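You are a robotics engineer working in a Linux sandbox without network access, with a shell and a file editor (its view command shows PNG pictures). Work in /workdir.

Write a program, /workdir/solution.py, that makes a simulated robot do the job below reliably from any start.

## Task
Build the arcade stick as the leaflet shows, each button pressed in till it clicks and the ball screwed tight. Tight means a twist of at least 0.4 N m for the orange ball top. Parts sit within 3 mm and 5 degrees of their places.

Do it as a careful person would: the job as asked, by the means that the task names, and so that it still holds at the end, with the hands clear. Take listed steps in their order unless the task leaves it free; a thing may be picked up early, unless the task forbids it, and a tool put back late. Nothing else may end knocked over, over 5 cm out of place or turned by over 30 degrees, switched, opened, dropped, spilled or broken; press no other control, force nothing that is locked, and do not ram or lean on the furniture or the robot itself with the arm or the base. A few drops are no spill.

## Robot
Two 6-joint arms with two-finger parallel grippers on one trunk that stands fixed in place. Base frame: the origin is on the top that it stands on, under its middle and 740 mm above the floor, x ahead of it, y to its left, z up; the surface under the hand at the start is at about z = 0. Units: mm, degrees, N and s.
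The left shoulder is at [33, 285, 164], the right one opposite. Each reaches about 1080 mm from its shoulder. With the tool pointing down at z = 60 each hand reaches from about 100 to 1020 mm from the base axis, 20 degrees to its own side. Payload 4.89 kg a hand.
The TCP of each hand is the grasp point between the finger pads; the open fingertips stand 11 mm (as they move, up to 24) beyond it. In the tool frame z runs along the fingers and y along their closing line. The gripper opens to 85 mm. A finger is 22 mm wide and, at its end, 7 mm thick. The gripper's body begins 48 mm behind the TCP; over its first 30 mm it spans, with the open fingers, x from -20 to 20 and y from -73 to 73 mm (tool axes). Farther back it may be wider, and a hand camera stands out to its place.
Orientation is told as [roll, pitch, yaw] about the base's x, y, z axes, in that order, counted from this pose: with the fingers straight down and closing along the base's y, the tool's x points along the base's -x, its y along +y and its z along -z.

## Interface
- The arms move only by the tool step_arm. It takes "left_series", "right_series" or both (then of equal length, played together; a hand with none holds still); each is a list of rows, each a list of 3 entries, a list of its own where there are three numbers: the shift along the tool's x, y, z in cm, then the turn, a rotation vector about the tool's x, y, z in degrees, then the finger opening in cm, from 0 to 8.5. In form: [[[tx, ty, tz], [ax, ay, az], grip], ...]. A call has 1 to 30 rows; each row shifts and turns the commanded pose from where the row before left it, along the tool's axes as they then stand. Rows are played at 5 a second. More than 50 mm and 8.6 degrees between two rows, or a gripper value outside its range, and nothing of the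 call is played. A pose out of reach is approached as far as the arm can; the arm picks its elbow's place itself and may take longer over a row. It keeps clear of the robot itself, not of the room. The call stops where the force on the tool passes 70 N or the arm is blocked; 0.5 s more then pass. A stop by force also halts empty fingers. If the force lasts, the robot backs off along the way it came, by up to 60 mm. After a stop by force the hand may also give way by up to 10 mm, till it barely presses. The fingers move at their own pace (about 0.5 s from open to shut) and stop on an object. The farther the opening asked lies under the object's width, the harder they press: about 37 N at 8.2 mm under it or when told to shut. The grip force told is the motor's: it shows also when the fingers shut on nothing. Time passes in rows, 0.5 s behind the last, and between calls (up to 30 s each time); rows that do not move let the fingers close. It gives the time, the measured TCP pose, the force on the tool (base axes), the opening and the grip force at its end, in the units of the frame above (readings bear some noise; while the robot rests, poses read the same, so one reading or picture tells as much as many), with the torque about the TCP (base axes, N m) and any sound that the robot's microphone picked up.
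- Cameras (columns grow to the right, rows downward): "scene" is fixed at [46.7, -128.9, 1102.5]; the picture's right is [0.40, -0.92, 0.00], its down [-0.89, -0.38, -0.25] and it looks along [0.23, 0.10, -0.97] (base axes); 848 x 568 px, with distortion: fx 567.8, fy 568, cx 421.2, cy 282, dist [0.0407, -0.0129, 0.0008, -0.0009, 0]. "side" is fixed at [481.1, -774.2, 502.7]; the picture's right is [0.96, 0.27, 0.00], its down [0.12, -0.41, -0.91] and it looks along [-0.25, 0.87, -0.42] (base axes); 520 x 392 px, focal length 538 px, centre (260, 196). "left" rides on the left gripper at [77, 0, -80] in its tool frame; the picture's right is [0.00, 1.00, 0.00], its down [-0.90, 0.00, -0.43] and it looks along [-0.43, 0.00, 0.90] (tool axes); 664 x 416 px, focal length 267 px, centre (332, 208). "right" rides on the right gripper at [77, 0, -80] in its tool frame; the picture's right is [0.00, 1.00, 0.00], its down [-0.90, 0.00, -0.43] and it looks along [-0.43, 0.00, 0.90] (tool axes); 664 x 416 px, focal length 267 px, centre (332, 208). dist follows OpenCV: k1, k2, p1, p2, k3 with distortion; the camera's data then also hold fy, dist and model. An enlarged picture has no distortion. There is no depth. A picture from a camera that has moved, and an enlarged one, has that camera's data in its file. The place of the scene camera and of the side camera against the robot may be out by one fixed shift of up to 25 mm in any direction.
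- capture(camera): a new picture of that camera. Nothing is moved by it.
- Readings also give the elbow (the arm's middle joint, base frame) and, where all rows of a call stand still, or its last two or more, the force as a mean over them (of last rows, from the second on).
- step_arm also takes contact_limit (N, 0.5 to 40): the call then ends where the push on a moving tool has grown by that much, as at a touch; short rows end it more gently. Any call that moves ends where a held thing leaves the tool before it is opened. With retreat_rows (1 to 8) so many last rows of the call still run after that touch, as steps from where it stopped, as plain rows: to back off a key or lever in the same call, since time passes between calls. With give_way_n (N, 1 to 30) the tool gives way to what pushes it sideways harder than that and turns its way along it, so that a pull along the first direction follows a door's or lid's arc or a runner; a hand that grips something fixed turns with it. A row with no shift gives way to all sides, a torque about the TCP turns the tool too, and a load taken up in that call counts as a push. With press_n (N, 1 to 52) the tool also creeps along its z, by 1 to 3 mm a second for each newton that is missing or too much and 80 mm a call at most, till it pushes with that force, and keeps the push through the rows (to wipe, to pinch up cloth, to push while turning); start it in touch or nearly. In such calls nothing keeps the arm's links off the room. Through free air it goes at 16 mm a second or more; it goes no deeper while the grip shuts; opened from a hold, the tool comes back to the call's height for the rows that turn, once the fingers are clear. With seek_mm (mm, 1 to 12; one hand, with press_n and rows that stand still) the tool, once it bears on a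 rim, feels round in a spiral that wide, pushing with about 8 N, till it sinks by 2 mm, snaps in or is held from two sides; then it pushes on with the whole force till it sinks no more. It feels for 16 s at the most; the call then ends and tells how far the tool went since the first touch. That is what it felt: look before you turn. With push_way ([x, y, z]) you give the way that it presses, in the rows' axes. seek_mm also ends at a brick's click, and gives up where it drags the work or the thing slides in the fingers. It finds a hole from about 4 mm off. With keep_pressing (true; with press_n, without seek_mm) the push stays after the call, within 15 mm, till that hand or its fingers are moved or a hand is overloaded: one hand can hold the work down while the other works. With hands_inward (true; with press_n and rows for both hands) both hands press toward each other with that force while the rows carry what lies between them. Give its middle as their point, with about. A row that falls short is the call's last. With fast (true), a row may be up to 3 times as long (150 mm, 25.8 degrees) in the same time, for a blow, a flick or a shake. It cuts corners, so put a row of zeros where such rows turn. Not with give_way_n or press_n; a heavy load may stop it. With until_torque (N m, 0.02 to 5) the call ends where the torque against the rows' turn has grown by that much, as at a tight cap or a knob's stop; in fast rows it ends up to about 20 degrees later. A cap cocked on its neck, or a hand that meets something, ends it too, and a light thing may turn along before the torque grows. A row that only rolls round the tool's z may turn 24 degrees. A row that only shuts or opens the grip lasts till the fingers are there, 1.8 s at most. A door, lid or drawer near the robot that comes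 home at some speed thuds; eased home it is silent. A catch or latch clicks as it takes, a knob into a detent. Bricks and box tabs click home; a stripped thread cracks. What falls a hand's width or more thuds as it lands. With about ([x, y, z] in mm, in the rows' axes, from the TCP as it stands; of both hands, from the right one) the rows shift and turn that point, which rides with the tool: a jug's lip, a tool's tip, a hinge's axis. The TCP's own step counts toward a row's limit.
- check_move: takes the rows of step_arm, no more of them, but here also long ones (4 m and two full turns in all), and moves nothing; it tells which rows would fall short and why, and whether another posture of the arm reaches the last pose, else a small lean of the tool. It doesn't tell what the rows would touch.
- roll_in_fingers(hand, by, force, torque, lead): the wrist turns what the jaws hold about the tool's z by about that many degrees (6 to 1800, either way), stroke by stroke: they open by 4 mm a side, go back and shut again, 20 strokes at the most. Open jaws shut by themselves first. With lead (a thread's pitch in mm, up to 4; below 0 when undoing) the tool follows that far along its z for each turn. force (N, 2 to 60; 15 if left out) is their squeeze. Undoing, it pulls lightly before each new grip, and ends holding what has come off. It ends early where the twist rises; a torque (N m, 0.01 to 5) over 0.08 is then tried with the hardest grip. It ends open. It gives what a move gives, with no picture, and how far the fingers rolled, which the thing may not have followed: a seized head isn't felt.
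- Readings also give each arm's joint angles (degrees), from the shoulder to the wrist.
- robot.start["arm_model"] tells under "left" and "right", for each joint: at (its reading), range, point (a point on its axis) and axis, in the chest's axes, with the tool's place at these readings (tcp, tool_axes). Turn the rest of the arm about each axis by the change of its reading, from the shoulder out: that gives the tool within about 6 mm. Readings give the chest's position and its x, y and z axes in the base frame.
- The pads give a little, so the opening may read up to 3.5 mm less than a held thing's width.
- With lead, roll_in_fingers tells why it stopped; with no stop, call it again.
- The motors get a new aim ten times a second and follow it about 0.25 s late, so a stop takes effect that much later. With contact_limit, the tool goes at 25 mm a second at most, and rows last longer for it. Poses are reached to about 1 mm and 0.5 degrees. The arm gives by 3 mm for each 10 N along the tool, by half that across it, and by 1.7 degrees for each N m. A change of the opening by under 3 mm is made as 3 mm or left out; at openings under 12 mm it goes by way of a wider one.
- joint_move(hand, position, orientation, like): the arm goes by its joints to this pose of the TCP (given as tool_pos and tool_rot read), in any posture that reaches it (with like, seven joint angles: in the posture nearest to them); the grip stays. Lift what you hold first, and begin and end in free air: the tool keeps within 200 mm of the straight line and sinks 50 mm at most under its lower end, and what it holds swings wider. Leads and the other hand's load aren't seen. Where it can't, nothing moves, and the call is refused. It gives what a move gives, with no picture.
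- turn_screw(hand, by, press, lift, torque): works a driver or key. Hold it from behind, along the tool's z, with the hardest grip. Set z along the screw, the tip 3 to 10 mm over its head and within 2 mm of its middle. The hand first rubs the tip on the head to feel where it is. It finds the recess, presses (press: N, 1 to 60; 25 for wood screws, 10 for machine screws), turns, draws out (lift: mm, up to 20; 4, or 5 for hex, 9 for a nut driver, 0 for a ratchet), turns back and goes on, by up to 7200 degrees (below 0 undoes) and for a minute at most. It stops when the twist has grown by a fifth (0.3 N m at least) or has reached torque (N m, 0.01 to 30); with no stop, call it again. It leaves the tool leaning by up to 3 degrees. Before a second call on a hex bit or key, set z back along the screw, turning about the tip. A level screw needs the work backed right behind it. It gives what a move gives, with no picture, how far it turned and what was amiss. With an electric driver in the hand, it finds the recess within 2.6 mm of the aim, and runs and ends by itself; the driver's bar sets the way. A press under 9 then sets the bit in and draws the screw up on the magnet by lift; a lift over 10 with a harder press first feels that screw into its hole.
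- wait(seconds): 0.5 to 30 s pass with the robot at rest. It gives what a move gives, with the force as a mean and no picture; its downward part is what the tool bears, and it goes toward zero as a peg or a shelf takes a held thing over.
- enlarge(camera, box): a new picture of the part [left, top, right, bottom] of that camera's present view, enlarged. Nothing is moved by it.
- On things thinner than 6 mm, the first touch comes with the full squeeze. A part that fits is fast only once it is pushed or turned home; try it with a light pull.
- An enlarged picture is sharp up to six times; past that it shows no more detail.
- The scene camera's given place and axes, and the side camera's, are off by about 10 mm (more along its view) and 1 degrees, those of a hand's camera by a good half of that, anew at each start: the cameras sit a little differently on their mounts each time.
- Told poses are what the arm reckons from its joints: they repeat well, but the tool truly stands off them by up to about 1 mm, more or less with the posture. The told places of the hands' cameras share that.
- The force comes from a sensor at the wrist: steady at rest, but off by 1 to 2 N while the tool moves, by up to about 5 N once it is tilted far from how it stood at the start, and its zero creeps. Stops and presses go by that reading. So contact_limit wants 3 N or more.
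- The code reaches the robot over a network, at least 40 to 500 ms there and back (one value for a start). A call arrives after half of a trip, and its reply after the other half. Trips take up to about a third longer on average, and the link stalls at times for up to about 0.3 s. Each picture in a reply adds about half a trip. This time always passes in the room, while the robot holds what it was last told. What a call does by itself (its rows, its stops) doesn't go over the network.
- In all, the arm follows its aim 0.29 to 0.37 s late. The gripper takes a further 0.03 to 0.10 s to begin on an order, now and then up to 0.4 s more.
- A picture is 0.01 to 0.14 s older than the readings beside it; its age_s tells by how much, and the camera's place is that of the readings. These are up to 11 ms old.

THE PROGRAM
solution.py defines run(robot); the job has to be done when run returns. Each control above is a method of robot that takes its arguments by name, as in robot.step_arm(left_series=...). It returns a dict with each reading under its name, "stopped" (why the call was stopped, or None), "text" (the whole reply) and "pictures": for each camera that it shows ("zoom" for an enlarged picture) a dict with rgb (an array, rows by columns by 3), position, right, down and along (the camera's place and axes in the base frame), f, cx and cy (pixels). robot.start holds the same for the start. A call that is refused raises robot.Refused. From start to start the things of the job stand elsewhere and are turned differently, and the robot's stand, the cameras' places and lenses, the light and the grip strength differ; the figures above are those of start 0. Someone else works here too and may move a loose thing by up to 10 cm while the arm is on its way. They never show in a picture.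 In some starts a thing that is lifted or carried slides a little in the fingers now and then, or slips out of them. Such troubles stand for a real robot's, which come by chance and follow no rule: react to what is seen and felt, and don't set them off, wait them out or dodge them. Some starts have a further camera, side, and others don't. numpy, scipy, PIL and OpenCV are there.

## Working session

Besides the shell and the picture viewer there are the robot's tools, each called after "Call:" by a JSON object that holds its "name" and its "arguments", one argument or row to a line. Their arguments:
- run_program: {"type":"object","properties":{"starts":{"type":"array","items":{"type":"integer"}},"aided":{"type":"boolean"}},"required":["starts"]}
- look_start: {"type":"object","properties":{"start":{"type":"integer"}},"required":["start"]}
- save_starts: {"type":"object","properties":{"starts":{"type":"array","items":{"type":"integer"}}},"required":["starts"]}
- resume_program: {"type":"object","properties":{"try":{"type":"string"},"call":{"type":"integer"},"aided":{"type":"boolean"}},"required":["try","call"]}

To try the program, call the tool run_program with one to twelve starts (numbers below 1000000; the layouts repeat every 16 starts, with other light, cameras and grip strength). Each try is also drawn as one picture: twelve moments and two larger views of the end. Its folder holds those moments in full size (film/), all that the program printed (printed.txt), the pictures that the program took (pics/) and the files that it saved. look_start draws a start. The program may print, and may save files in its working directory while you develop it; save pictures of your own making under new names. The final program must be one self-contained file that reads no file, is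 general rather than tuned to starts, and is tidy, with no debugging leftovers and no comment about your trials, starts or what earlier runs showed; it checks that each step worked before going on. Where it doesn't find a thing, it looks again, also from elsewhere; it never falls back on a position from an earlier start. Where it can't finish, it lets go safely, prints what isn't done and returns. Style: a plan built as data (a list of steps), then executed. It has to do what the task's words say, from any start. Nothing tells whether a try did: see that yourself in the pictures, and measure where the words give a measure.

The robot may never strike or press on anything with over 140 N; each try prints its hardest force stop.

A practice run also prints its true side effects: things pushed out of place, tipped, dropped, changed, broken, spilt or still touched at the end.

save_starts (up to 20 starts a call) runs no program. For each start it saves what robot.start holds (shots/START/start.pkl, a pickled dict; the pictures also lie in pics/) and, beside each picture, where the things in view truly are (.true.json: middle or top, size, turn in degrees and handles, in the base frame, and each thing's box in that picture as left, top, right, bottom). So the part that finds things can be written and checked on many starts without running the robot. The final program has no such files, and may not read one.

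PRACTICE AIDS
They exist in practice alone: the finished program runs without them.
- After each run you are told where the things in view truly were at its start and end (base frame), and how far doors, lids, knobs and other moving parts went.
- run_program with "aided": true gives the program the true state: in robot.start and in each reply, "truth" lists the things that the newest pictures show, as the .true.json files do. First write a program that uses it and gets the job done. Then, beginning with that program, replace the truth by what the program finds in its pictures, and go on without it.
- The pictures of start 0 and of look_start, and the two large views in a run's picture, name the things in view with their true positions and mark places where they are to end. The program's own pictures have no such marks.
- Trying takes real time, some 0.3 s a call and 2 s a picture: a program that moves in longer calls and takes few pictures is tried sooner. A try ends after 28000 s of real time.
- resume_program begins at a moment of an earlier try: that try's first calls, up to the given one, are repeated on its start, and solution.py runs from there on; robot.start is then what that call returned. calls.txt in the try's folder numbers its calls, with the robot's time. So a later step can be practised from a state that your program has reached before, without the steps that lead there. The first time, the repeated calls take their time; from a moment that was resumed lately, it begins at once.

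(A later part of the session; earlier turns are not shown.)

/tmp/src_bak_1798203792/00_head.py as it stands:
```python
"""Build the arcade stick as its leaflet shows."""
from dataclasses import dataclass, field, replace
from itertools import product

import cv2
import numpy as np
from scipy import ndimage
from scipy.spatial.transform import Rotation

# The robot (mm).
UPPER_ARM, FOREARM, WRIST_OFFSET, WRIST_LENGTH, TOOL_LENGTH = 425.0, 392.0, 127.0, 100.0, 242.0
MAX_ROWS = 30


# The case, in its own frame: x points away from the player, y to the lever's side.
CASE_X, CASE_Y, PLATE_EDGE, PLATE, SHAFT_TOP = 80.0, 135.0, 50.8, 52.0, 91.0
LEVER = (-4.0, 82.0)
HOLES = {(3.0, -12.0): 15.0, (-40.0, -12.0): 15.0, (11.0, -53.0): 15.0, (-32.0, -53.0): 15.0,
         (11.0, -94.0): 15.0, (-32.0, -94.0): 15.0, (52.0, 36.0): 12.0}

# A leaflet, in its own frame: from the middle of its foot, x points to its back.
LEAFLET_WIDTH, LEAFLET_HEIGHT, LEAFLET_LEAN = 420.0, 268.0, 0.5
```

```bash
cd /workdir; cat src/00_head.py src/10_geometry.py src/20_view.py src/25_case.py
```

```text
"""Build the arcade stick as its leaflet shows."""
from collections import deque
from dataclasses import dataclass, field, replace
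from itertools import cycle, islice, product

import cv2
import numpy as np
from scipy import ndimage
from scipy.spatial.transform import Rotation

# The robot (mm).
UPPER_ARM, FOREARM, WRIST_OFFSET, WRIST_LENGTH, TOOL_LENGTH = 425.0, 392.0, 127.0, 100.0, 242.0
FINGER_WIDTH, WIDE_OPEN = 22.0, 85.0
MAX_ROWS = 30
CRUISE = 135.0

# The case, in its own frame: x points away from the player, y to the lever's side.
CASE_X, CASE_Y, PLATE_EDGE, PLATE, SHAFT_TOP = 80.0, 135.0, 50.8, 52.0, 91.0
LEVER, LEVER_HOLE = (-4.0, 82.0), 11.0
HOLES = {(3.0, -12.0): 15.0, (-40.0, -12.0): 15.0, (11.0, -53.0): 15.0, (-32.0, -53.0): 15.0,
         (11.0, -94.0): 15.0, (-32.0, -94.0): 15.0, (52.0, 36.0): 12.0}

# A leaflet, in its own frame: from the middle of its foot, x points to its back.
LEAFLET_WIDTH, LEAFLET_HEIGHT, LEAFLET_LEAN = 420.0, 268.0, 0.5


# ---------------------------------------------------------------- geometry
# A pose is [x, y, z, yaw, pitch, roll] of a tool, in mm and degrees.

UP = np.array([0.0, 0.0, 1.0])
FINGERS_DOWN = np.diag([-1.0, 1.0, -1.0])


class Trouble(Exception):
    """A step went wrong in a way that another attempt may mend."""


def unit(v):
    v = np.asarray(v, float)
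    return v / np.maximum(np.linalg.norm(v, axis=-1, keepdims=True), 1e-9)


def wrap(angle):
    return (angle + 180.0) % 360.0 - 180.0


def heading(yaw):
    return np.array([np.cos(np.radians(yaw)), np.sin(np.radians(yaw)), 0.0])


SPOKES = np.array([heading(angle)[:2] for angle in range(0, 360, 6)])


def angle_between(a, b):
    return float(np.degrees(np.arccos(np.clip(unit(a) @ unit(b), -1, 1))))


def turned(rotvec):
    return Rotation.from_rotvec(rotvec, degrees=True).as_matrix()


def axes_of(pose):
    """The tool's axes as the columns of a matrix, for one pose or many."""
    angles = np.asarray(pose, float)[..., 3:]
    return Rotation.from_euler("ZYX", angles, degrees=True).as_matrix() @ FINGERS_DOWN


def pose_with(point, in_tool, yaw, pitch=0.0):
    """The pose that brings a point of the tool frame to a point of the room."""
    pose = np.array([0.0, 0.0, 0.0, yaw, pitch, 0.0])
    pose[:3] = np.asarray(point, float) - axes_of(pose) @ in_tool
    return pose


def raised(pose, by):
    return pose + [0, 0, by, 0, 0, 0]


def at_height(pose, z):
    return raised(pose, z - pose[2])


def backed(pose, by):
    """The pose drawn back along its fingers."""
    return pose - [*(by * axes_of(pose)[:, 2]), 0, 0, 0]


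def between(a, b, mm, degrees):
    """Poses from a (left out) to b, no more than these steps apart."""
    count = max(np.linalg.norm(b[:3] - a[:3]) / mm, np.abs(b[3:] - a[3:]).sum() / degrees, 1)
    return np.linspace(a, b, int(np.ceil(count)) + 1)[1:]


def along(poses, mm, degrees):
    return np.vstack([between(a, b, mm, degrees) for a, b in zip(poses, poses[1:])])


def circling(pose, depth, drop=0.4, radii=(1.0, 1.6)):
    """Poses that sink from this one in small circles, by drop for each turn."""
    return [raised(pose, -drop * eighth / 8) + [*(radii[eighth // 8 % len(radii)] * heading(45 * eighth)), 0, 0, 0]
            for eighth in range(int(8 * depth / drop))]


def box_distance(points, low, high):
    out = np.maximum(np.asarray(low) - points, points - np.asarray(high))
    return np.linalg.norm(np.maximum(out, 0), axis=-1) + np.minimum(out.max(axis=-1), 0)


def rod_distance(points, a, b, radius):
    a, way = np.asarray(a, float), np.subtract(b, a)
    share = np.clip((points - a) @ way / (way @ way), 0, 1)
    return np.linalg.norm(points - a - share[..., None] * way, axis=-1) - radius


def ball_gap(a, b):
    """The least gap between two sets of balls (x, y, z, radius), for each pose."""
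    apart = np.linalg.norm(a[:, :, None, :3] - b[:, None, :, :3], axis=3)
    return (apart - a[:, :, None, 3] - b[:, None, :, 3]).min(axis=(1, 2))


def crossing(rays):
    """The point nearest to all the rays, each given by two of its points."""
    across = [np.eye(3) - np.outer(unit(b - a), unit(b - a)) for a, b in rays]
    return np.linalg.lstsq(sum(across), sum(m @ a for m, (a, _) in zip(across, rays)), rcond=None)[0]


@dataclass
class Placed:
    """A frame that stands on the table, turned about the vertical."""
    x: float
    y: float
    yaw: float
    z: float = 0.0

    def to_room(self, points):
        return np.asarray(points, float) @ turned(UP * self.yaw).T + [self.x, self.y, self.z]

    def to_own(self, points):
        return (np.asarray(points, float) - [self.x, self.y, self.z]) @ turned(UP * self.yaw)


# ---------------------------------------------------------------- pictures

def axes_in(picture):
    return np.column_stack([picture["right"], picture["down"], picture["along"]])


class Camera:
    """One hand's camera: its lens, its told place on the tool, how it is off that, and how it shows the wood."""

    def __init__(self, picture, pose):
        self.focal, self.centre = picture["f"], np.array([picture["cx"], picture["cy"]])
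        self.size = np.array(picture["rgb"].shape[1::-1])
        self.axes = axes_of(pose).T @ axes_in(picture)
        self.place, self.shift, self.mount = np.zeros(3), np.zeros(3), np.zeros(6)
        self.calibrated, self.wood = False, None
        self.sums = np.diag([0, 0, 0, 0.01, 0.01, 0])[:5]
        self.locate(picture, pose)

    def locate(self, picture, pose):
        """The tool's pose as the picture tells it, which is steadier than the reading.

        The camera's told place is the tool's, plus its place on the tool, plus a small level shift.
        """
        terms = np.column_stack([axes_in(picture) @ self.axes.T, np.eye(3)[:, :2]])
        self.sums += terms.T @ np.column_stack([terms, picture["position"] - pose[:3]])
        values = np.linalg.solve(self.sums[:, :5], self.sums[:, 5])
        self.place, self.shift[:2] = values[:3], values[3:]
        return np.array([*(picture["position"] - terms @ values), *pose[3:]])

    def box(self, point, span):
        """The part of the picture that shows span mm all round a point of the tool frame."""
        own = ((point - self.place) @ self.axes - self.mount[:3]) @ turned(self.mount[3:])
        half = self.size * np.clip(self.focal * span / own[2] / self.size[1], 1 / 12, 1 / 2)
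        middle = np.clip(self.centre + self.focal * own[:2] / own[2], half, self.size - half)
        return [int(edge) for edge in (*(middle - half), *(middle + half))]


class View:
    """One picture of a hand's camera, with the hand's pose at the time."""

    def __init__(self, picture, camera, pose, opening):
        self.camera, self.pose, self.opening = camera, pose, opening
        self.focal, self.centre = picture["f"], np.array([picture["cx"], picture["cy"]]) - 0.5
        self.told_place, self.told_axes = np.array(picture["position"], float), axes_in(picture)
        self.rgb = np.asarray(picture["rgb"], np.float32)
        self.free = self.beside_fingers()
        red, green, blue = cv2.split(np.log(cv2.GaussianBlur(self.rgb, (0, 0), 0.9) + 6))
        self.tones = np.dstack([red - green, blue - green, np.maximum(np.maximum(red, green), blue)])
        if camera.wood is None:
            warm = self.free & (np.abs(self.tones - (0.2, -0.38, 5.0)) < (0.14, 0.19, 0.7)).all(axis=2)
            camera.wood = np.median(self.tones[warm], axis=0) if warm.any() else np.array([0.2, -0.36, 5.0])
        self.tones -= camera.wood.astype(np.float32)
        wood = self.free & (np.hypot(self.tones[..., 0], self.tones[..., 1]) < 0.1)
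        if wood.mean() > 0.03:
            self.tones[..., 2] -= np.median(self.tones[..., 2][wood])

    def stance(self, mount=None):
        """The camera's place, and its axes as columns."""
        mount = self.camera.mount if mount is None else mount
        return self.told_place - self.camera.shift + self.told_axes @ mount[:3], self.told_axes @ turned(mount[3:])

    def project(self, points, mount=None):
        place, axes = self.stance(mount)
        own = (np.asarray(points, float) - place) @ axes
        return self.centre + self.focal * own[..., :2] / np.maximum(own[..., 2:], 1.0)

    def scale(self, points):
        """Pixels to the millimetre at these points."""
        place, axes = self.stance()
        return self.focal / np.maximum((np.asarray(points, float) - place) @ axes[:, 2], 1.0)

    def onto(self, pixels, z):
        """Where the rays through the pixels meet the level z."""
        place, axes = self.stance()
        flat = (np.asarray(pixels, float) - self.centre) / self.focal
        rays = flat @ axes[:, :2].T + axes[:, 2]
        return place + rays * (z - place[2]) / np.minimum(rays[..., 2:], -0.05)

    def beside_fingers(self):
        """Which pixels the hand's own fingers leave free."""
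        free = np.ones(self.rgb.shape[:2], np.uint8)
        tip, pad = tip_reach(self.opening), self.opening / 2
        slack = 1.0 if self.camera.calibrated else 4.0
        pieces = ([(12, pad, pad + 8.5, tip), (12, pad, pad + 9, tip - 50)],
                  [(8, pad + 4, pad + 12, tip - 12), (8, pad + 4, pad + 19, tip - 45)],
                  [(14, pad + 4, pad + 24, tip - 45), (19, pad / 2, pad / 2 + 50, -58)])
        for side, piece in product((1, -1), pieces):
            corners = [(i * (x + slack), side * y, z + slack) for x, inner, outer, z in piece
                       for i in (1, -1) for y in (inner - slack, outer + slack)]
            pixels = self.project(self.pose[:3] + np.array(corners) @ axes_of(self.pose).T)
            cv2.fillConvexPoly(free, cv2.convexHull(np.round(pixels).astype(np.int32)), 0)
        return free > 0

    @staticmethod
    def sample(image, pixels):
        at = np.asarray(pixels, np.float32)
        grid = at.reshape(at.shape[0], -1, 2)
        values = cv2.remap(np.asarray(image, np.float32), grid, None, cv2.INTER_LINEAR)
        return values.reshape(at.shape[:-1] + image.shape[2:])

    def shows(self, pixels):
        return self.sample(self.free, pixels) > 0.99

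    def mask(self, colour):
        """The pixels of a colour."""
        return self.free & COLOURS[colour](*np.moveaxis(self.tones, 2, 0))

    def edges(self, pixels, normals, reach, contrasts):
        """How far along each normal, within reach pixels, the clearest edge lies, and how clear it is.

        Each of the contrasts is a way in which the tones may change across the edge, going outward.
        """
        step = max(0.5, reach / 24)
        offsets = np.arange(-np.ceil(reach / step) - 2, np.ceil(reach / step) + 3) * step
        line = pixels[:, None] + offsets[:, None] * normals[:, None]
        tones = self.sample(self.tones, line) @ np.transpose(contrasts)
        seen = ndimage.minimum_filter1d(self.shows(line), 5, axis=1)[:, 2:-2]
        slope = (tones[:, 4:] + tones[:, 3:-1] - tones[:, 1:-3] - tones[:, :-4]).max(axis=2) / 2 * seen
        best = (slope * np.exp(-0.5 * (offsets[2:-2] / reach) ** 2)).argmax(axis=1)
        across = offsets[best + 2, None] + np.linspace(-3, 3, 13)
        colours = self.sample(self.rgb, pixels[:, None] + across[..., None] * normals[:, None])
        colours = colours - colours[:, :1]
        gone = (colours * colours[:, -1:]).sum(axis=2) / np.maximum((colours[:, -1:] ** 2).sum(axis=2), 1.0)
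        return across[:, -1] + 0.25 - 0.5 * np.clip(gone, 0, 1).sum(axis=1), slope[np.arange(len(best)), best]


# Colours as tests on redness, blueness and brightness, all as logarithms against the table's wood.
COLOURS = {
    "wood": lambda red, blue, bright: (np.abs(red - 0.015) < 0.075) & (np.abs(blue + 0.02) < 0.13) & (bright > -1.2),
    "plate": lambda red, blue, bright: (red < -0.16) & (blue > 0.2) & (blue < 0.68) & (np.abs(bright + 1) < 0.75),
    "red": lambda red, blue, bright: (red > 0.38) & (blue > -0.13),
    "orange": lambda red, blue, bright: (red > 0.3) & (blue < -0.15),
    "yellow": lambda red, blue, bright: (red < 0.25) & (blue < -0.28),
    "blue": lambda red, blue, bright: (red < -0.33) & (blue > 0.64),
    "white": lambda red, blue, bright: (np.abs(red + 0.15) < 0.08) & (np.abs(blue - 0.25) < 0.11) & (bright > -0.75),
    "black": lambda red, blue, bright: bright < -0.9,
}
# How those three change from a part of a colour to what lies around it.
CONTRASTS = {"red": ((-1, 0, 0),), "orange": ((-1, 0.3, 0), (0, 0, 0.5)), "yellow": ((0, 1, 0),),
             "blue": ((0.7, -0.7, 0),), "white": ((1.2, -1.2, 0), (-0.7, 0.7, -0.5)), "black": ((0.3, -0.3, 0.6),)}


def fit_edges(views, contour, place, start, loose, contrasts, reaches):
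    """Fit a model to the edges in the views.

    contour(values, view) gives the model's points that show as an edge, with their normals in the picture;
    place(values, view, points) gives their pixels and the pixels to the millimetre. The values are held to
    their start within about loose. Gives the values, and the share of the contour that lies on an edge.
    """
    values = start = np.asarray(start, float)
    for reach in reaches:
        marks = []
        for view in views:
            points, normals = contour(values, view)
            if len(points) < 8:
                continue
            pixels, scale = place(values, view, points)
            seen = view.shows(pixels)
            if seen.sum() >= 8:
                offsets, clear = view.edges(pixels[seen], normals[seen], max(reach * scale, 2.5), contrasts)
                marks.append((view, points[seen], normals[seen], pixels[seen] + offsets[:, None] * normals[seen],
                              max(scale, 2.0), clear > 0.03))
        if not marks:
            return start, 0.0

        def apart(trial):
            return np.concatenate([((place(trial, view, points)[0] - edge) * normals).sum(axis=1) / scale
                                   for view, points, normals, edge, scale, _ in marks])

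        clear = np.concatenate([mark[-1] for mark in marks])
        for _ in range(3):
            now = apart(values)
            slopes = np.column_stack([apart(values + nudge) - now for nudge in 0.02 * np.eye(len(start))]) / 0.02
            trust = clear / (1 + (now / (0.25 * reach)) ** 2) / (0.5 * reach) ** 2
            values = values - np.linalg.solve(slopes.T @ (trust[:, None] * slopes) + np.diag(np.power(loose, -2.0)),
                                              slopes.T @ (trust * now) + (values - start) / np.square(loose))
    return values, float(np.mean(clear & (np.abs(apart(values)) < 0.45)))


# ---------------------------------------------------------------- the case and the leaflets

CELL = 3.0
GRID = np.stack(np.meshgrid(np.arange(-90, 750, CELL), np.arange(-720, 720, CELL), indexing="ij"), axis=-1)
CASE_CONTRASTS = ((0.7, -0.7, 0.4), (0.0, 0.0, -0.3))


def from_above(views, colour, z):
    """For each cell of the grid at level z: the share of the views that show the colour there, and their count."""
    points = np.dstack([GRID, np.full(GRID.shape[:2], z)])
    hits, count = np.zeros((2, *GRID.shape[:2]))
    for view in views:
        pixels = view.project(points)
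        seen = view.shows(pixels) & (np.linalg.norm(points - view.stance()[0], axis=2) < 1.7 * view.stance()[0][2])
        hits += seen * view.sample(view.mask(colour), pixels)
        count += seen
    return hits / np.maximum(count, 1), count


def matches(layers, pattern, radius, yaws):
    """How well a pattern fits the layers at each cell, at its best yaw, and that yaw."""
    span = np.arange(-(radius // CELL), radius // CELL + 1) * CELL
    cells = np.stack(np.meshgrid(span, span, [0.0], indexing="ij"), axis=-1)[:, :, 0]
    best, best_yaw = np.full(GRID.shape[:2], -np.inf), np.zeros(GRID.shape[:2])
    for yaw in yaws:
        x, y, _ = np.moveaxis(Placed(0, 0, yaw).to_own(cells), -1, 0)
        score = sum(cv2.filter2D(np.float32(layer), -1, np.float32(weights), borderType=cv2.BORDER_CONSTANT)
                    for layer, weights in zip(layers, pattern(x, y)))
        best_yaw[score > best] = yaw
        best = np.maximum(best, score)
    return best, best_yaw


def share(mask):
    return mask / mask.sum()


def spot_case(views):
    """Roughly where the case stands: a dark oblong with its holes, or None."""
    def pattern(x, y):
        out = np.maximum(np.abs(x) - CASE_X, np.abs(y) - CASE_Y)
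        holes = sum(share(np.hypot(x - u, y - v) < radius - 2) - share(np.hypot(x + u, y + v) < radius - 2)
                    for (u, v), radius in HOLES.items())
        return [0.5 * share(out < 0) + 0.5 * share((out < 0) & (out > -15)) - share((out > 0) & (out < 15))
                - 0.05 * holes]

    score, yaw = matches([from_above(views, "plate", PLATE)[0]], pattern, 180, range(-180, 180, 3))
    best = np.unravel_index(score.argmax(), score.shape)
    return Placed(*GRID[best], yaw[best]) if score[best] > 0.5 else None


def spot_table_ends(views):
    """How far the table's wood runs ahead and to the left; walls may stand there."""
    wood = ndimage.binary_opening(from_above(views, "wood", 0.0)[0] > 0.5, np.ones((7, 7)))
    patches, _ = ndimage.label(wood)
    table = patches == np.bincount(patches[wood], minlength=1).argmax()
    return GRID[table].max(axis=0)


def spot_leaflets(views, far_wall):
    """Where leaflets stand: by the long straight foot where paper meets the table."""
    def pattern(x, y):
        side = np.abs(y) - LEAFLET_WIDTH / 2
        front, back = share((side < 0) & (x < 0) & (x > -12)), share((side < 0) & (x > 0) & (x < 12))
        ends = share((side > 0) & (side < 30) & (np.abs(x) < 9))
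        return [0.5 * front - back + 0.15 * ends, 0.5 * back - front - 0.15 * ends]

    layers = [from_above(views, colour, 0.0)[0] for colour in ("wood", "white")]
    score, yaw = matches(layers, pattern, 250, np.arange(-30, 31, 1.5))
    score[GRID[..., 0] > far_wall - 40] = 0
    leaflets = []
    while score.max() > 0.3:
        best = np.unravel_index(score.argmax(), score.shape)
        leaflets.append(Placed(*GRID[best], yaw[best]))
        score[np.abs(GRID[..., 1] - GRID[best][1]) < 0.9 * LEAFLET_WIDTH] = 0
    return leaflets


def case_edges(case, view):
    """Points on the plate's outline, with their normals in the picture; a thin strip of wall would blur an edge."""
    eye, half = case.to_own(view.stance()[0]), (CASE_X, CASE_Y)
    points, ways = [np.zeros((0, 3))], [np.zeros((0, 3))]
    for axis, sign in product((0, 1), (1, -1)):
        if not -3 < sign * eye[axis] - half[axis] < 25:
            way = np.cross(UP, sign * np.eye(3)[axis])
            run = np.arange(4 - half[1 - axis], half[1 - axis] - 3, 3)[:, None]
            points.append(sign * half[axis] * np.eye(3)[axis] + PLATE_EDGE * UP + run * way)
            ways.append(np.tile(way, (len(run), 1)))
    points, ways = np.vstack(points), np.vstack(ways)
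    run = unit(view.project(case.to_room(points + ways)) - view.project(case.to_room(points)))
    return points, run[:, ::-1] * (-1, 1)


def fit_case(views, case, reaches, camera=None):
    """The case's exact place and how well it fits; with a camera, that camera's mount is fitted along."""
    def place(values, view, points):
        points = Placed(*values[:3]).to_room(points)
        return view.project(points, values[3:] if camera else None), float(np.median(view.scale(points)))

    def contour(values, view):
        return case_edges(Placed(*values[:3]), view)

    start, loose = [case.x, case.y, case.yaw], [10, 10, 5]
    if camera:
        start, loose = [*start, *camera.mount], [*loose, 5, 5, 10, 0.7, 0.7, 0.7]
    values, fit = fit_edges(views, contour, place, start, loose, CASE_CONTRASTS, reaches)
    if camera and fit > 0.6:
        camera.mount, camera.calibrated = values[3:], True
    return Placed(*values[:3]), fit


def fit_hole(view, middle, radius):
    """How far a hole in the plate is off this middle, by the near half of its rim, and how well that fits."""
    rim = np.column_stack([SPOKES, np.zeros(len(SPOKES))])
    rim = rim[rim @ unit((view.stance()[0] - middle) * (1, 1, 0)) > 0.1]

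    def place(values, _, points):
        return view.project(middle + [*values, 0] + radius * points), float(view.scale(middle))

    def contour(values, _):
        run = unit(place(values, view, rim + 0.01 * np.cross(UP, rim))[0] - place(values, view, rim)[0])
        return rim, run[:, ::-1] * (-1, 1)

    return fit_edges([view], contour, place, (0, 0), (3, 3), ((0, 0, 0.5),), (3, 1.5, 1, 1))
```

```bash
cd /workdir; cat src/30_parts.py
```

```text
# ---------------------------------------------------------------- the parts

@dataclass(frozen=True)
class Kind:
    """A kind of part: a round thing made of convex pieces, each a run of (radius, height over its middle).

    It is gripped at the height hold, with the fingertips depth beyond that, asking squeeze under its width.
    It can still be set in when it sits askew in the fingers by that many degrees.
    """
    name: str
    colour: str
    pieces: tuple
    hold: float = 8.0
    depth: float = 11.0
    squeeze: float = 8.0
    askew: float = 8.0
    either_way_up: bool = False

    @property
    def head(self):
        """What shows of it once its body is down a hole."""
        return replace(self, pieces=self.pieces[1:] or self.pieces)

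    @property
    def rings(self):
        return np.vstack(self.pieces)

    @property
    def width(self):
        return 2 * self.rings[:, 0].max()

    @property
    def area(self):
        """About how large its outline is, seen at a slant."""
        return 0.7 * self.width * (self.width + 0.45 * np.ptp(self.rings[:, 1]))

    def extent(self, axis, way):
        """How far the part reaches from its middle along a direction."""
        lean = np.clip(axis @ way, -1, 1)
        return float((self.rings @ (np.sqrt(1 - lean ** 2), lean)).max())


def button(name, colour, radius):
    body = ((radius - 2.6, -14.8), (radius - 1.7, -13.6), (radius - 1.7, 7))
    flange = ((radius, 7), (radius, 9.3), (radius - 3, 10.5))
    cap = ((radius - 4.5, 10), (radius - 4.5, 13.3), (radius - 6, 14.3), (radius / 3, 15))
    return Kind(name, colour, (body, flange, cap))


BALL_RADIUS, BALL_FLAT = 17.5, 15.5
RED, YELLOW, BLUE = (button(colour + " button", colour, 16.5) for colour in ("red", "yellow", "blue"))
WHITE = button("white button", "white", 13.5)
SLEEVE = Kind("sleeve", "black", (((6, -15), (6, 15)),), either_way_up=True)
WASHER = Kind("washer", "white", (((19, -1), (19, 1)),), hold=0.0, squeeze=4.0, askew=90.0, either_way_up=True)
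BALL = Kind("ball top", "orange", (tuple((BALL_RADIUS * np.cos(angle), BALL_RADIUS * np.sin(angle)) for angle in
                                         np.linspace(-np.arcsin(BALL_FLAT / BALL_RADIUS), np.pi / 2, 20)),),
            hold=0.0, depth=9.5)


@dataclass
class Part:
    """A part as it was seen: its middle, the way its top points, and how well that fits the pictures."""
    kind: Kind
    middle: np.ndarray
    axis: np.ndarray = field(default_factory=UP.copy)
    fit: float = 0.0

    @property
    def axes(self):
        side = unit(np.cross(self.axis, np.eye(3)[np.abs(self.axis).argmin()]))
        return np.column_stack([side, np.cross(self.axis, side), self.axis])

    @property
    def bottom(self):
        return self.middle[2] - self.kind.extent(self.axis, -UP)

    @property
    def tilt(self):
        return angle_between(self.axis, UP)

    @property
    def upright_pitch(self):
        """For a part in the tool's frame: the hand's pitch that stands it upright."""
        return float(np.degrees(np.arctan2(self.axis[0], -self.axis[2])))

    def to_tool(self, pose):
        return replace(self, middle=(self.middle - pose[:3]) @ axes_of(pose), axis=self.axis @ axes_of(pose))

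    def to_room(self, pose):
        return replace(self, middle=pose[:3] + axes_of(pose) @ self.middle, axis=axes_of(pose) @ self.axis)

    def hulls(self, view, axes=None):
        """For each piece, the corners of its outline in a view: in the part's own frame, and in pixels."""
        for piece in self.kind.pieces:
            own = np.vstack([np.column_stack([radius * SPOKES, np.full(len(SPOKES), z)]) for radius, z in piece])
            pixels = np.float32(view.project(self.middle + own @ (self.axes if axes is None else axes).T))
            corners = cv2.convexHull(pixels, returnPoints=False)[:, 0]
            yield own[corners], pixels[corners]

    def outline(self, view, axes):
        """Points all round the part's outline in a view, in its own frame, and their normals in the picture."""
        hulls, points, normals = list(self.hulls(view, axes)), [], []
        step = max(0.8 * view.scale(self.middle), 1.0)
        for own, pixels in hulls:
            own, pixels = np.vstack([own, own[:1]]), np.vstack([pixels, pixels[:1]])
            way = np.concatenate([[0], np.cumsum(np.linalg.norm(np.diff(pixels, axis=0), axis=1))])
            stops = np.arange(0, way[-1], step)
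            own, pixels = (np.column_stack([np.interp(stops, way, c) for c in a.T]) for a in (own, pixels))
            run = unit(np.roll(pixels, -1, axis=0) - np.roll(pixels, 1, axis=0))
            bare = [sum(cv2.pointPolygonTest(hull, tuple(pixel), True) > -step / 2 for _, hull in hulls) < 2
                    for pixel in pixels]
            points.append(own[bare])
            normals.append(run[bare, ::-1] * (1, -1))
        return np.vstack(points), np.vstack(normals)

    def shadow(self, view):
        """The pixels that the part covers."""
        covered = np.zeros(view.free.shape, np.uint8)
        for _, pixels in self.hulls(view):
            cv2.fillConvexPoly(covered, np.round(pixels).astype(np.int32), 1)
        return covered > 0

    def fitted(self, views, reaches, shift=(6.0, 6.0, 6.0), lean=0.01, frame=np.eye(3), floor=-np.inf):
        """The part as the views show it above the floor.

        It is free to shift (mm, along the frame's axes) and to lean (degrees) by about so much.
        """
        own_axes = self.axes

        def posed(values):
            return self.middle + frame @ values[:3], own_axes @ turned([*values[3:], 0])

        def contour(values, view):
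            middle, axes = posed(values)
            points, normals = replace(self, middle=middle).outline(view, axes)
            above = middle[2] + points @ axes[2] > floor
            return points[above], normals[above]

        def place(values, view, points):
            middle, axes = posed(values)
            return view.project(middle + points @ axes.T), float(view.scale(middle))

        values, fit = fit_edges(views, contour, place, np.zeros(5), [*shift, lean, lean],
                                CONTRASTS[self.kind.colour], reaches)
        middle, axes = posed(values)
        return Part(self.kind, middle, axes[:, 2], fit)

    def has_colour(self, views):
        """Whether the views show the part's colour within its outline."""
        inside = [view.mask(self.kind.colour)[self.shadow(view) & view.free] for view in views]
        return np.concatenate([[False], *inside]).mean() > 0.3


def best_of(parts):
    return max(parts, key=lambda part: part.fit)


def recognise(kind, middle, views):
    """The part that the views show about there, whichever way up it is."""
    part = Part(kind, middle).fitted(views, (6, 3, 1.5, 1))
    if part.fit > 0.85 or kind is BALL:
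        return part
    sunk = replace(Part(kind.head, middle - 10 * UP).fitted(views, (6, 3, 1.5, 1)), kind=kind)
    axes = [UP, -UP] + [heading(yaw) + rise * UP for yaw in range(0, 360, 30) for rise in (0.0, 1.0)]
    other = best_of(Part(kind, middle, unit(axis)).fitted(views, (8, 4, 2, 1), lean=20) for axis in axes)
    other = other.fitted(views, (2, 1, 1), lean=10)
    if kind.either_way_up and other.axis[2] < 0:
        other.axis = -other.axis
    part = best_of([part, sunk]) if abs(sunk.middle[2] - PLATE + 4) < 5 else part
    return other if other.fit > part.fit + 0.05 else part


def ball_outline(ball, view):
    """Directions from the ball's middle to its outline in a view, the outline's radius along each, and where it shows.

    The rim mirrors the table, so the outline is the outermost place that differs from what lies behind it.
    """
    sight = view.stance()[0] - ball.middle
    sine = BALL_RADIUS / np.linalg.norm(sight)
    rim = np.column_stack([np.sqrt(1 - sine ** 2) * SPOKES, np.full(len(SPOKES), sine)])
    rim = rim @ replace(ball, axis=unit(sight)).axes.T
    radii = BALL_RADIUS + np.arange(2.0, -3.5, -0.1)
    pixels = view.project(ball.middle + radii[:, None, None] * rim)
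    tones = view.sample(cv2.GaussianBlur(view.tones, (0, 0), 1.2), pixels)
    red, _, bright = np.moveaxis(tones - tones[:6].mean(axis=0), 2, 0)
    covered = np.maximum.accumulate(np.clip(np.maximum(red / 0.1, np.abs(bright) / 0.2) - 0.5, 0, 1))
    return rim, radii[-1] + 0.1 * covered.sum(axis=0), view.shows(pixels).all(axis=0) & (red[-1] > 0.15)


def orient_ball(ball, views):
    """The ball with the axis that best explains the dents in its outline and the dark bore in its flat side."""
    heights = np.linspace(-1, 1, 4000)
    flats = np.sqrt(1 - heights[:, None] ** 2) * [heading(137.508 * i) for i in range(len(heights))]
    flats = (flats + np.outer(heights, UP))[(heights == -1) | (heights > -BALL_FLAT / BALL_RADIUS)]
    side = unit(np.cross(flats, (0.6, 0.8, 0.01)))
    circle = SPOKES[::6] @ np.stack([side, np.cross(flats, side)], axis=1)
    score = 6.0 * (flats[:, 2] == -1)
    for view in views:
        sight = view.stance()[0] - ball.middle
        rim, radii, seen = ball_outline(ball, view)
        if seen.mean() < 0.7:
            continue
        across, deep = flats @ rim.T, np.abs(flats @ unit(sight - BALL_RADIUS * rim).T)
        cut = np.arccos(BALL_FLAT / np.maximum(BALL_RADIUS * np.hypot(across, deep), BALL_FLAT))
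        misfit = (radii - BALL_RADIUS * np.cos(np.maximum(cut - np.arctan2(deep, across), 0)))[:, seen]
        drift = np.column_stack([SPOKES, np.ones(len(SPOKES))])[seen]
        for limit in (1.0, 0.4):
            misfit -= np.clip(misfit, -limit, limit) @ drift @ np.linalg.pinv(drift)
        score -= np.minimum((misfit / 0.4) ** 2, 2).sum(axis=1)

        middles = ball.middle + BALL_FLAT * flats[:, None]
        bore, face = (view.sample(view.tones[..., 2], view.project(middles + radius * circle)) for radius in (1.8, 5))
        facing = np.clip((flats @ unit(sight) - 0.2) / 0.3, 0, 1)
        score += 40 * facing * (np.clip(np.median(face, axis=1) - bore.mean(axis=1), 0, 0.9) - 0.3)
    return replace(ball, axis=-flats[score.argmax()])


def blobs(view, kind):
    """The compact patches of a part's colour: their middle, their pixel count, and how bare it is around them."""
    mask = view.mask(kind.colour)
    scale = view.scale(view.onto(np.array(mask.shape[::-1]) / 2, 20.0))
    if kind.colour == "black":
        size = int(22 * scale) | 1
        bright = np.ascontiguousarray(view.tones[..., 2])
        mask = view.free & (cv2.morphologyEx(bright, cv2.MORPH_BLACKHAT, np.ones((size, size))) > 0.6)
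        mask &= bright < -0.5
    size = int(2 * scale) | 1
    mask = cv2.morphologyEx(np.uint8(mask), cv2.MORPH_OPEN, np.ones((max(size, 3),) * 2))
    for contour in cv2.findContours(mask, cv2.RETR_EXTERNAL, cv2.CHAIN_APPROX_NONE)[0]:
        moments, radius = cv2.moments(contour), cv2.minEnclosingCircle(contour)[1]
        area = moments["m00"] + len(contour) / 2
        if moments["m00"] > 8 and area > 0.3 * np.pi * radius ** 2:
            middle = np.array([moments["m10"], moments["m01"]]) / moments["m00"]
            ring = middle + (radius + 2 + 4 * scale) * SPOKES
            seen = view.shows(ring)
            red, _, bright = view.sample(view.tones, ring).T
            if seen.mean() > 0.6:
                yield middle, area, float(np.mean(((red > -0.07) & (bright > -1.3))[seen]))
```

```bash
cd /workdir; cat src/40_arm.py src/45_room.py src/50_mover.py src/60_scout.py
```

```text
# ---------------------------------------------------------------- the arms

def tip_reach(opening):
    """How far the fingertips stand beyond the TCP."""
    return np.sqrt(57.15 ** 2 - (opening / 2 - 5.4) ** 2) - 32.9


def tip_height(pose, opening):
    """The height of the fingertips' lowest corner."""
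    pitch = np.radians(pose[4])
    return pose[2] - tip_reach(opening) * np.cos(pitch) - FINGER_WIDTH / 2 * abs(np.sin(pitch))


def hand_balls(opening):
    """Balls (x, y, z, radius in the tool frame) that fill out the gripper and its camera."""
    tip, pad = tip_reach(opening), opening / 2
    finger = [(7.5, pad + 3.5, tip - 3.5, 4), (7.5, pad + 3.5, tip - 11, 4.5), (4, pad + 7, tip - 21, 8),
              (4, pad + 8, tip - 33, 9), (11, pad + 8, tip - 46, 9), (6, pad + 24, tip - 51, 9),
              (4, pad / 2 + 42, -48, 12), (4, 58, -72, 14), (0, 22, -68, 21)]
    body = [(0, 0, -100, 40), (0, 0, -128, 41), (0, 0, -160, 43), (0, 0, -195, 46),
            (82, 0, -92, 28), (52, 0, -112, 15)]
    return np.array([(x * i, y * j, z, r) for x, y, z, r in finger for i in (1, -1) for j in (1, -1)] + body)


class Arm:
    """One arm: its readings, its shape in any pose, and its plain moves."""

    def __init__(self, robot, hand):
        self.robot, self.hand = robot, hand
        self.side = 1 if hand == "left" else -1
        model = robot.start["arm_model"][hand]
        joints = np.array(model["point"]) + robot.start["chest position"]
        self.base = joints[0]
        self.read(robot.start)
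        self.asked_opening = min(self.opening, WIDE_OPEN)
        self.held = None
        self.camera = Camera(robot.start["pictures"][hand], self.pose)
        self.park = np.array([self.base[0] + 60, self.base[1] - self.side * 300, 690, -self.side * 10, 0, 0.0])

    def read(self, reply):
        roll, pitch, yaw = reply[self.hand + "_tool_rot"]
        self.pose = self.unwound(np.array([*reply[self.hand + "_tool_pos"], yaw, pitch, roll]))
        self.opening = reply[self.hand + "_opening"]
        self.squeezes = reply[self.hand + "_finger_force"] > 3.0
        return reply

    def plane(self, wrist):
        """The angle of the vertical plane in which the arm folds to bring its wrist there."""
        way = wrist[..., :2] - self.base[:2]
        offset = np.arcsin(np.minimum(WRIST_OFFSET / np.linalg.norm(way, axis=-1), 1))
        return np.arctan2(way[..., 1], way[..., 0]) + self.side * offset

    def unwound(self, pose):
        """The same pose, with its yaw as the last joint can reach it."""
        ahead = np.degrees(self.plane(pose[:3] - TOOL_LENGTH * axes_of(pose)[:, 2]))
        return np.array([*pose[:3], ahead + wrap(pose[3] - ahead), *pose[4:]])

    def shape(self, poses, opening, held=None):
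        """Balls (x, y, z, radius) of hand, wrist, forearm and upper arm, and which poses are in reach."""
        tool = axes_of(poses)
        wrist = poses[:, :3] - TOOL_LENGTH * tool[:, :, 2]
        plane = self.plane(wrist)
        ahead = np.stack([np.cos(plane), np.sin(plane), 0 * plane], axis=1)
        inward = self.side * np.cross(ahead, UP)
        bend = self.side * np.cross(inward, tool[:, :, 2])
        knee = wrist - WRIST_LENGTH * unit(bend)
        span = knee - WRIST_OFFSET * inward - self.base
        out, rise = (span * ahead).sum(axis=1), span[:, 2]
        length = np.hypot(out, rise)
        lean = np.arctan2(out, rise) - np.arccos(
            np.clip((UPPER_ARM ** 2 + length ** 2 - FOREARM ** 2) / (2 * UPPER_ARM * length), -1, 1))
        upper = UPPER_ARM * (np.sin(lean)[:, None] * ahead + np.cos(lean)[:, None] * UP)
        twist = np.degrees(np.arctan2((tool[:, :, 1] * bend).sum(axis=1), -(tool[:, :, 0] * bend).sum(axis=1)))
        in_reach = ((length > 165) & (length < UPPER_ARM + FOREARM - 5) & (np.abs(twist) < 168)
                    & (np.abs(poses[:, 3] - np.degrees(plane)) < 200) & (np.linalg.norm(bend, axis=1) > 0.45)
                    & (np.linalg.norm(wrist[:, :2] - self.base[:2], axis=1) > WRIST_OFFSET + 25))

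        def chain(a, b, radius, count):
            points = np.linspace(a, b, count, axis=1)
            return np.concatenate([points, np.full((*points.shape[:2], 1), radius)], axis=2)

        own = np.vstack([hand_balls(opening), *([(*held.middle, 19.0)] if held else [])])
        hand = np.concatenate([poses[:, None, :3] + own[:, :3] @ tool.transpose(0, 2, 1),
                               np.tile(own[:, 3:], (len(poses), 1, 1))], axis=2)
        base, shoulder = np.tile(self.base, (len(poses), 1)), self.base + 145 * inward
        wrists = [chain(wrist, knee, 62, 2), chain(knee - 60 * inward, knee - 120 * inward, 60, 2)]
        forearm = chain(base + upper, base + span, 50, 9)
        trunk = [chain(base * [1, 1, 0], base, 75, 4), chain(base, shoulder, 68, 3),
                 chain(shoulder, shoulder + upper, 56, 8), chain(shoulder + upper, base + upper, 66, 3)]
        return hand, np.concatenate(wrists, axis=1), forearm, np.concatenate(trunk, axis=1), in_reach

    def rows(self, poses, opening):
        rows, last = [], self.pose
        for pose in poses:
            tool = axes_of(last)
            turn = Rotation.from_matrix(tool.T @ axes_of(pose)).as_rotvec(degrees=True)
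            rows.append([(tool.T @ (pose[:3] - last[:3]) / 10).tolist(), turn.tolist(), opening / 10])
            last = pose
        return rows

    def play(self, rows, **options):
        return self.read(self.robot.step_arm(**{self.hand + "_series": rows}, **options))

    def can_reach(self, poses):
        """The robot's own word on whether it can follow these poses and keep clear of itself."""
        for mm, degrees in ((50, 25), (100, 45), (200, 90)):
            rows = self.rows(along([self.pose, *poses], mm, degrees), self.asked_opening)
            if len(rows) <= MAX_ROWS:
                break
        try:
            return "fall short" not in self.robot.check_move(**{self.hand + "_series": rows})["text"]
        except self.robot.Refused:
            return False

    def move(self, *poses, mm=35, **options):
        """Go through the poses in straight lines; the last reply tells whether something stopped it."""
        rows = self.rows(along([self.pose, *poses], mm, 8), self.asked_opening)
        for first in range(0, len(rows), MAX_ROWS):
            reply = self.play(rows[first:first + MAX_ROWS], **options)
            if reply["stopped"]:
                break
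        return reply

    def hold_still(self, rows=1, **options):
        return self.play([[[0, 0, 0], [0, 0, 0], self.asked_opening / 10]] * rows, **options)

    def grip(self, opening, **options):
        self.asked_opening = float(np.clip(opening, 0, WIDE_OPEN))
        return self.hold_still(**options)

    def look(self, point=None, span=40.0):
        """A picture of the hand's camera: the whole of it, or enlarged round a point."""
        if point is None:
            picture = self.robot.capture(camera=self.hand)["pictures"][self.hand]
        else:
            box = self.camera.box((point - self.pose[:3]) @ axes_of(self.pose), span)
            picture = self.robot.enlarge(camera=self.hand, box=box)["pictures"]["zoom"]
        self.pose = self.camera.locate(picture, self.pose)
        return View(picture, self.camera, self.pose, self.opening)


# ---------------------------------------------------------------- the room

class Room:
    """What is known to stand where, and how far a point is from it."""

    def __init__(self, arms):
        self.bases = [arm.base for arm in arms]
        self.fitted = []
        self.case, self.leaflets = None, []
        self.nearest_walls = 680.0, max(base[1] for base in self.bases) + 115
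        self.far_wall, self.left_wall = self.nearest_walls
        self.far_wall = max(self.far_wall, *(arm.pose[0] + 70 for arm in arms))

    def furnish(self, case, views):
        self.case = case
        self.far_wall, self.left_wall = np.maximum(spot_table_ends(views), self.nearest_walls)
        self.leaflets = spot_leaflets(views, self.far_wall)

    def distance(self, points):
        x, y, z = np.moveaxis(points, -1, 0)
        gaps = [self.left_wall - y, self.far_wall - x,
                box_distance(points, (-105, -28, 0), (72, 28, 104)),
                rod_distance(points, (0, 0, 0), (0, 0, 20), 56),
                rod_distance(points, (0, 0, 100), (-150, 0, 780), 26),
                box_distance(points, (-200, -75, 750), (-50, 75, 900))]
        if self.case is None:
            return np.min(gaps + [np.maximum(z - LEAFLET_HEIGHT, 300 - x), z - SHAFT_TOP], axis=0)
        for leaflet in self.leaflets:
            back, side, _ = np.moveaxis(leaflet.to_own(points), -1, 0)
            face = (LEAFLET_LEAN * z - back) / np.hypot(1, LEAFLET_LEAN)
            out = np.stack([np.maximum(face, z - LEAFLET_HEIGHT), np.abs(side) - LEAFLET_WIDTH / 2])
            gaps.append(np.linalg.norm(np.maximum(out, 0), axis=0) + np.minimum(out.max(axis=0), 0))
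        own = self.case.to_own(points)
        gaps.append(box_distance(own, (-CASE_X, -CASE_Y, 0), (CASE_X, CASE_Y, PLATE)))
        gaps.append(rod_distance(own, (*LEVER, PLATE), (*LEVER, SHAFT_TOP - 6), 6))
        return np.min(gaps, axis=0)

    def ground(self, point):
        """The height of what lies under a point: the case's plate or the table."""
        return PLATE if (np.abs(self.case.to_own(point)[:2]) < (CASE_X, CASE_Y)).all() else 0.0

    def in_sight(self, eye, point):
        """Whether nothing known stands between the two."""
        ray = np.linspace(eye, point + 20 * unit(eye - point), 40)
        feet = [rod_distance(ray, base * (1, 1, 0), base, 78) for base in self.bases]
        return min(self.distance(ray).min(), np.min(feet)) > -5

    def is_fitted(self, kind, point):
        """Whether a part of that colour has already been built in there."""
        own = self.case.to_own(point)[:2]
        return any(other.colour == kind.colour and np.hypot(*(own - seat[:2])) < 15 for other, seat in self.fitted)

    def sightings(self, kind, views):
        """Where a loose part of this kind seems to be, each place with a measure of doubt."""
        for view in views:
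            eye, axes = view.stance()
            for pixel, area, bare in blobs(view, kind):
                point = view.onto(pixel, PLATE + 12)
                if not self.ground(point):
                    point = view.onto(pixel, 18.0)
                odd = abs(np.log(area / view.scale(point) ** 2 * (unit(point - eye) @ axes[:, 2]) / kind.area))
                if (odd < 0.9 and point[0] > -70 and (bare > 0.5 or self.ground(point))
                        and angle_between(eye - point, UP) < 58 and self.in_sight(eye, point)
                        and not self.is_fitted(kind, point)):
                    yield odd + 1 - bare + np.hypot(point[0] - self.case.x, point[1] - self.case.y) / 600, point

    def free_spots(self, views, near):
        """Bare places on the table that the views show: first the near ones that a hand can get at from all sides."""
        wood, count = from_above(views, "wood", 0.0)
        bare = ndimage.distance_transform_edt((wood > 0.6) & (count > 0))[::5, ::5] * CELL
        spots = np.column_stack([GRID[::5, ::5][bare > 35], np.zeros((bare > 35).sum())])
        room = np.min([self.distance(spots + 120 * UP)]
                      + [np.linalg.norm((spots - base)[:, :2], axis=1) - 160 for base in self.bases], axis=0)
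        cost = np.linalg.norm(spots - near, axis=1) - 5 * np.minimum(bare[bare > 35], 65) - 3 * np.minimum(room, 130)
        return spots[cost.argsort()]


class Mover:
    """Picks poses and routes that keep both arms clear of the room and of each other."""

    MARGIN = 14.0

    def __init__(self, robot):
        self.arms = [Arm(robot, "right"), Arm(robot, "left")]
        self.active = self.arms[0]
        self.room = Room(self.arms)

    def other(self, arm):
        return self.arms[1 - self.arms.index(arm)]

    def gaps(self, arm, poses, opening=None, parked=True):
        """The room to spare in each pose; with parked, once the other arm is out of the way."""
        hand, wrists, forearm, trunk, in_reach = arm.shape(np.atleast_2d(poses), opening or arm.opening, arm.held)
        moving = np.concatenate([hand, wrists, forearm, trunk[:, 7:]], axis=1)
        centres, radii = moving[..., :3], moving[..., 3]
        centres = centres + 16 * UP * (radii[..., None] < 20)  # fingers are meant to come close to what lies below
        other = self.other(arm)
        fixed = other.shape((other.park if parked else other.pose)[None], other.opening)
        gaps = [(np.minimum(self.room.distance(centres), centres[..., 2]) - radii).min(axis=1),
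                ball_gap(moving, np.concatenate(fixed[:4], axis=1)),
                ball_gap(hand, forearm), ball_gap(np.concatenate([hand, wrists[:, :1]], axis=1), trunk)]
        return np.where(in_reach, np.min(gaps, axis=0), -1000.0)

    def routes(self, arm, goal):
        start = arm.pose
        low = max(start[2], goal[2], CRUISE + 20 * bool(arm.held))
        for z in [low] + [z for z in (170, 220, 330, 420) if z > low]:
            if z < 450:
                yield [at_height(start, z), at_height(goal, z), goal]
        first, last = (at_height(pose, max(pose[2], 160)) for pose in (start, goal))
        yield [first, last, goal]
        hubs = [np.array([x, y, z, (start[3] + goal[3]) / 2, 0, 0]) for x in (250, 350, 450, 550)
                for y in range(-300, 301, 100) for z in (170, 340, 480, 620)]
        for hub in sorted(hubs, key=lambda h: np.linalg.norm(h - first) + np.linalg.norm(h - last)):
            yield [first, hub, last, goal]

    def route(self, arm, goal, then=()):
        """A clear way to the goal, from where the arm can also reach the further poses; or None."""
        here, there = self.gaps(arm, [arm.pose, goal], parked=False)
        if there < -8:
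            return None
        for margin in (self.MARGIN, 3.0):
            need = max(min(margin, here - 1, there - 1), -15)
            clear = list(islice((route for route in self.routes(arm, goal) if self.gaps(
                arm, along([arm.pose, *route], 15, 6), parked=False).min() >= need), 4))
            if clear:
                return next((route for route in clear if arm.can_reach([*route, *then])), None)
        return None

    def take_turn(self, arm):
        """Park the other arm, so that this one has the table to itself."""
        other = self.other(arm)
        if np.linalg.norm(other.pose[:3] - other.park[:3]) > 20 and not self.try_go(other, other.park):
            raise Trouble(f"the {other.hand} arm has no clear way")
        self.active = arm

    def try_go(self, arm, goal, then=()):
        """Go there if there is a clear way."""
        route = self.route(arm, goal, then)
        if route and arm.move(*route)["stopped"]:
            raise Trouble(f"the {arm.hand} arm was stopped on its way")
        return route is not None

    def rise(self, arm, z=CRUISE):
        if arm.pose[2] < z - 2:
            arm.move(at_height(arm.pose, z))


# ---------------------------------------------------------------- looking

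# Rounds over the table: which arm (0 is the right one), and its camera's x, y, z, yaw and pitch at each stop.
SURVEYS = (
    (0, ((260, -340, 410, 90, 15), (260, -130, 410, 90, 15), (260, 80, 410, 90, 15), (260, 250, 410, 90, 0))),
    (0, ((230, 250, 380, 0, 10), (230, 50, 380, 0, 10), (230, -150, 380, 0, 10), (380, -330, 440, -90, 10))),
    (1, ((260, 340, 410, -90, 15), (260, 130, 410, -90, 15), (260, -80, 410, -90, 15), (260, -250, 410, -90, 0))),
)
CASE_REACHES = (16, 12, 8, 4, 2, 1.2, 1.2)


class Scout:
    """Finds and measures things with the hands' cameras."""

    def __init__(self, mover):
        self.mover, self.room = mover, mover.room
        self.rounds = cycle(SURVEYS)
        self.overview, self.recent = [], deque(maxlen=4)
        self.stale, self.lead, self.spent = False, None, []

    def survey(self):
        """Look over the table anew, each time from other places."""
        index, stops = next(self.rounds)
        arm = self.mover.arms[index]
        self.use(arm)
        arm.grip(WIDE_OPEN)
        poses = [arm.unwound(pose_with(stop[:3], arm.camera.place, *stop[3:])) for stop in stops]
        self.overview = [arm.look() for pose in poses if self.mover.try_go(arm, pose)]
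        self.recent.clear()
        self.stale = False

    def learn_room(self):
        """Find the case, the walls and the leaflets: roughly at first, then with the camera calibrated."""
        views = []
        for _ in 2 * SURVEYS:
            self.survey()
            views += self.overview
            case = spot_case(views)
            if case:
                self.room.furnish(case, views)
                if self.calibrate(self.mover.active):
                    self.room.furnish(self.room.case, views)
                    self.overview = views
                    return
                self.room.furnish(None, views)
        raise Trouble("the case was not found")

    def circle_case(self, arm, heights):
        """Views of the case with the hand turned three ways over its middle, at each height."""
        case, views = self.room.case, []
        yaws = sorted(arm.side * np.array([-100, -20, 60]), key=lambda yaw: abs(yaw - arm.pose[3]))
        yaws = sorted(yaws, reverse=yaws[0] > np.mean(yaws))
        for z in heights:
            views += [arm.look() for yaw in yaws if self.mover.try_go(arm, np.array([case.x, case.y, z, yaw, 0, 0]))]
            yaws.reverse()
        return views

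    def calibrate(self, arm):
        """Learn from the case's outline how the camera sits on its mount."""
        views = self.circle_case(arm, (260, 145))
        if len(views) >= 3:
            case, _ = fit_case(views, self.room.case, CASE_REACHES, arm.camera)
            if arm.camera.calibrated:
                self.room.case = case
        return arm.camera.calibrated

    def use(self, arm):
        """Give this arm the table, with its camera ready."""
        self.mover.take_turn(arm)
        if self.room.case and not arm.camera.calibrated and not self.calibrate(arm):
            self.refind_case(arm)
            raise Trouble(f"the {arm.hand} camera could not be set by the case")

    def refind_case(self, arm):
        views = self.circle_case(arm, (300,))
        case = spot_case(views)
        if case is None:
            raise Trouble("the case was lost from sight")
        self.room.case = fit_case(views, case, CASE_REACHES)[0]

    def measure_case(self, arm, views=None):
        """Take the case's place anew, from these views or from where the hand is."""
        case, fit = fit_case(views or [arm.look()], self.room.case, (6, 3, 1.5, 1.2))
        if fit < 0.55:
            self.refind_case(arm)
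            raise Trouble("the case was not where it had been")
        self.room.case = case

    def measure_hole(self, arm, seat, radius):
        """Set the case's place finely by the hole under the hand."""
        case = self.room.case
        middle = case.to_room([*seat[:2], PLATE])
        off, fit = fit_hole(arm.look(middle, 22), middle, radius)
        if fit > 0.75 and np.hypot(*off) < 2.5:
            self.room.case = replace(case, x=case.x + off[0], y=case.y + off[1])

    def outlooks(self, point, slant=28.0, distance=225.0, apart=70.0):
        """Bring a camera to one side of the point after another, and yield its arm at each."""
        yaws = []
        for arm in (self.mover.active, self.mover.other(self.mover.active)):
            stops = []
            for further, yaw in product((1.0, 1.3, 1.7), range(-180, 180, 15)):
                way = np.cos(np.radians(slant)) * UP - np.sin(np.radians(slant)) * heading(yaw)
                eye = point + further * distance * way
                pose = arm.unwound(pose_with(eye, arm.camera.place, yaw, 28 - slant))
                if self.mover.gaps(arm, pose, WIDE_OPEN)[0] > Mover.MARGIN and self.room.in_sight(eye, point):
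                    stops.append((further, pose))
            if not stops or not yaws and arm is self.mover.active and np.ptp([pose[3] for _, pose in stops]) < apart:
                continue
            self.use(arm)
            while stops:
                stops.sort(key=lambda stop: 400 * stop[0] + abs(stop[1][3] - arm.pose[3]))
                pose = stops.pop(0)[1]
                if all(abs(wrap(pose[3] - yaw)) >= apart for yaw in yaws) and self.mover.try_go(arm, pose):
                    yaws.append(pose[3])
                    if arm.opening < WIDE_OPEN - 5:
                        arm.grip(WIDE_OPEN)
                    yield arm

    def inspect(self, kind, place):
        """The loose part of this kind at about that place, seen from two sides; or None."""
        rays, views = [], []
        for arm in islice(self.outlooks(place), 2):
            wide = arm.look()
            self.recent.append(wide)
            seen = sorted((wide.onto(pixel, place[2]) for pixel, _, _ in blobs(wide, kind)),
                          key=lambda point: np.linalg.norm(point - place))
            if seen and np.linalg.norm(seen[0] - place) < 35:
                place = seen[0]
                rays.append((wide.stance()[0], place))
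            views.append(arm.look(place))
        if not rays or len(views) < 2:
            return None
        part = recognise(kind, crossing(rays) if len(rays) == 2 else place, views)
        if part.fit < 0.65 or not part.has_colour(views) or self.room.is_fitted(kind, part.middle):
            return None
        return self.find_flat(part, views) if kind is BALL else part

    def find_flat(self, ball, views):
        """The ball with its axis, which only its flat side and the bore in it give away."""
        for slant, count in ((8, 1), (55, 4)):
            views = views + [arm.look(ball.middle, 28) for arm in
                             islice(self.outlooks(ball.middle, slant, distance=190, apart=75), count)]
        return orient_ball(ball, views).fitted(views, (1.5, 1))

    def find(self, kind):
        """A loose part of this kind: first where it was last put, then wherever one seems to be."""
        for turn in range(12):
            if self.stale or turn % 3 == 0 and turn:
                self.survey()
            places = [(doubt + 0.6 * sum(other is kind and np.hypot(*(point - spent)[:2]) < 25
                                         for other, spent in self.spent), point)
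                      for doubt, point in self.room.sightings(kind, [*self.overview, *self.recent])]
            if self.lead is not None:
                places, self.lead = [(0, self.lead)], None
            if not places:
                self.stale = True
                continue
            place = min(places, key=lambda item: item[0])[1]
            part = self.inspect(kind, place)
            if part:
                return part
            self.spent.append((kind, place))
        raise Trouble(f"no {kind.name} was found")

    def at_seat(self, step):
        """The step's part as it sits in or over its seat, in the case's frame; or None."""
        kind, seat = step.kind.head, self.room.case.to_room(step.seat)
        wides, views = [], []
        for arm in islice(self.outlooks(seat), 2):
            wides.append(arm.look())
            views.append(arm.look(seat + 8 * UP))
        self.recent.extend(wides)
        self.measure_case(self.mover.active, wides)
        case = self.room.case
        part = best_of(Part(kind, case.to_room(step.seat) + rise * UP).fitted(views, (4, 2, 1, 1), lean=step.lean)
                       for rise in np.arange(0, step.guided - step.seat[2] + 6, 5))
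        own = replace(part, middle=case.to_own(part.middle))
        there = part.fit > 0.55 and part.has_colour(views) and np.hypot(*(own.middle - step.seat)[:2]) < 4
        return own if there else None
```

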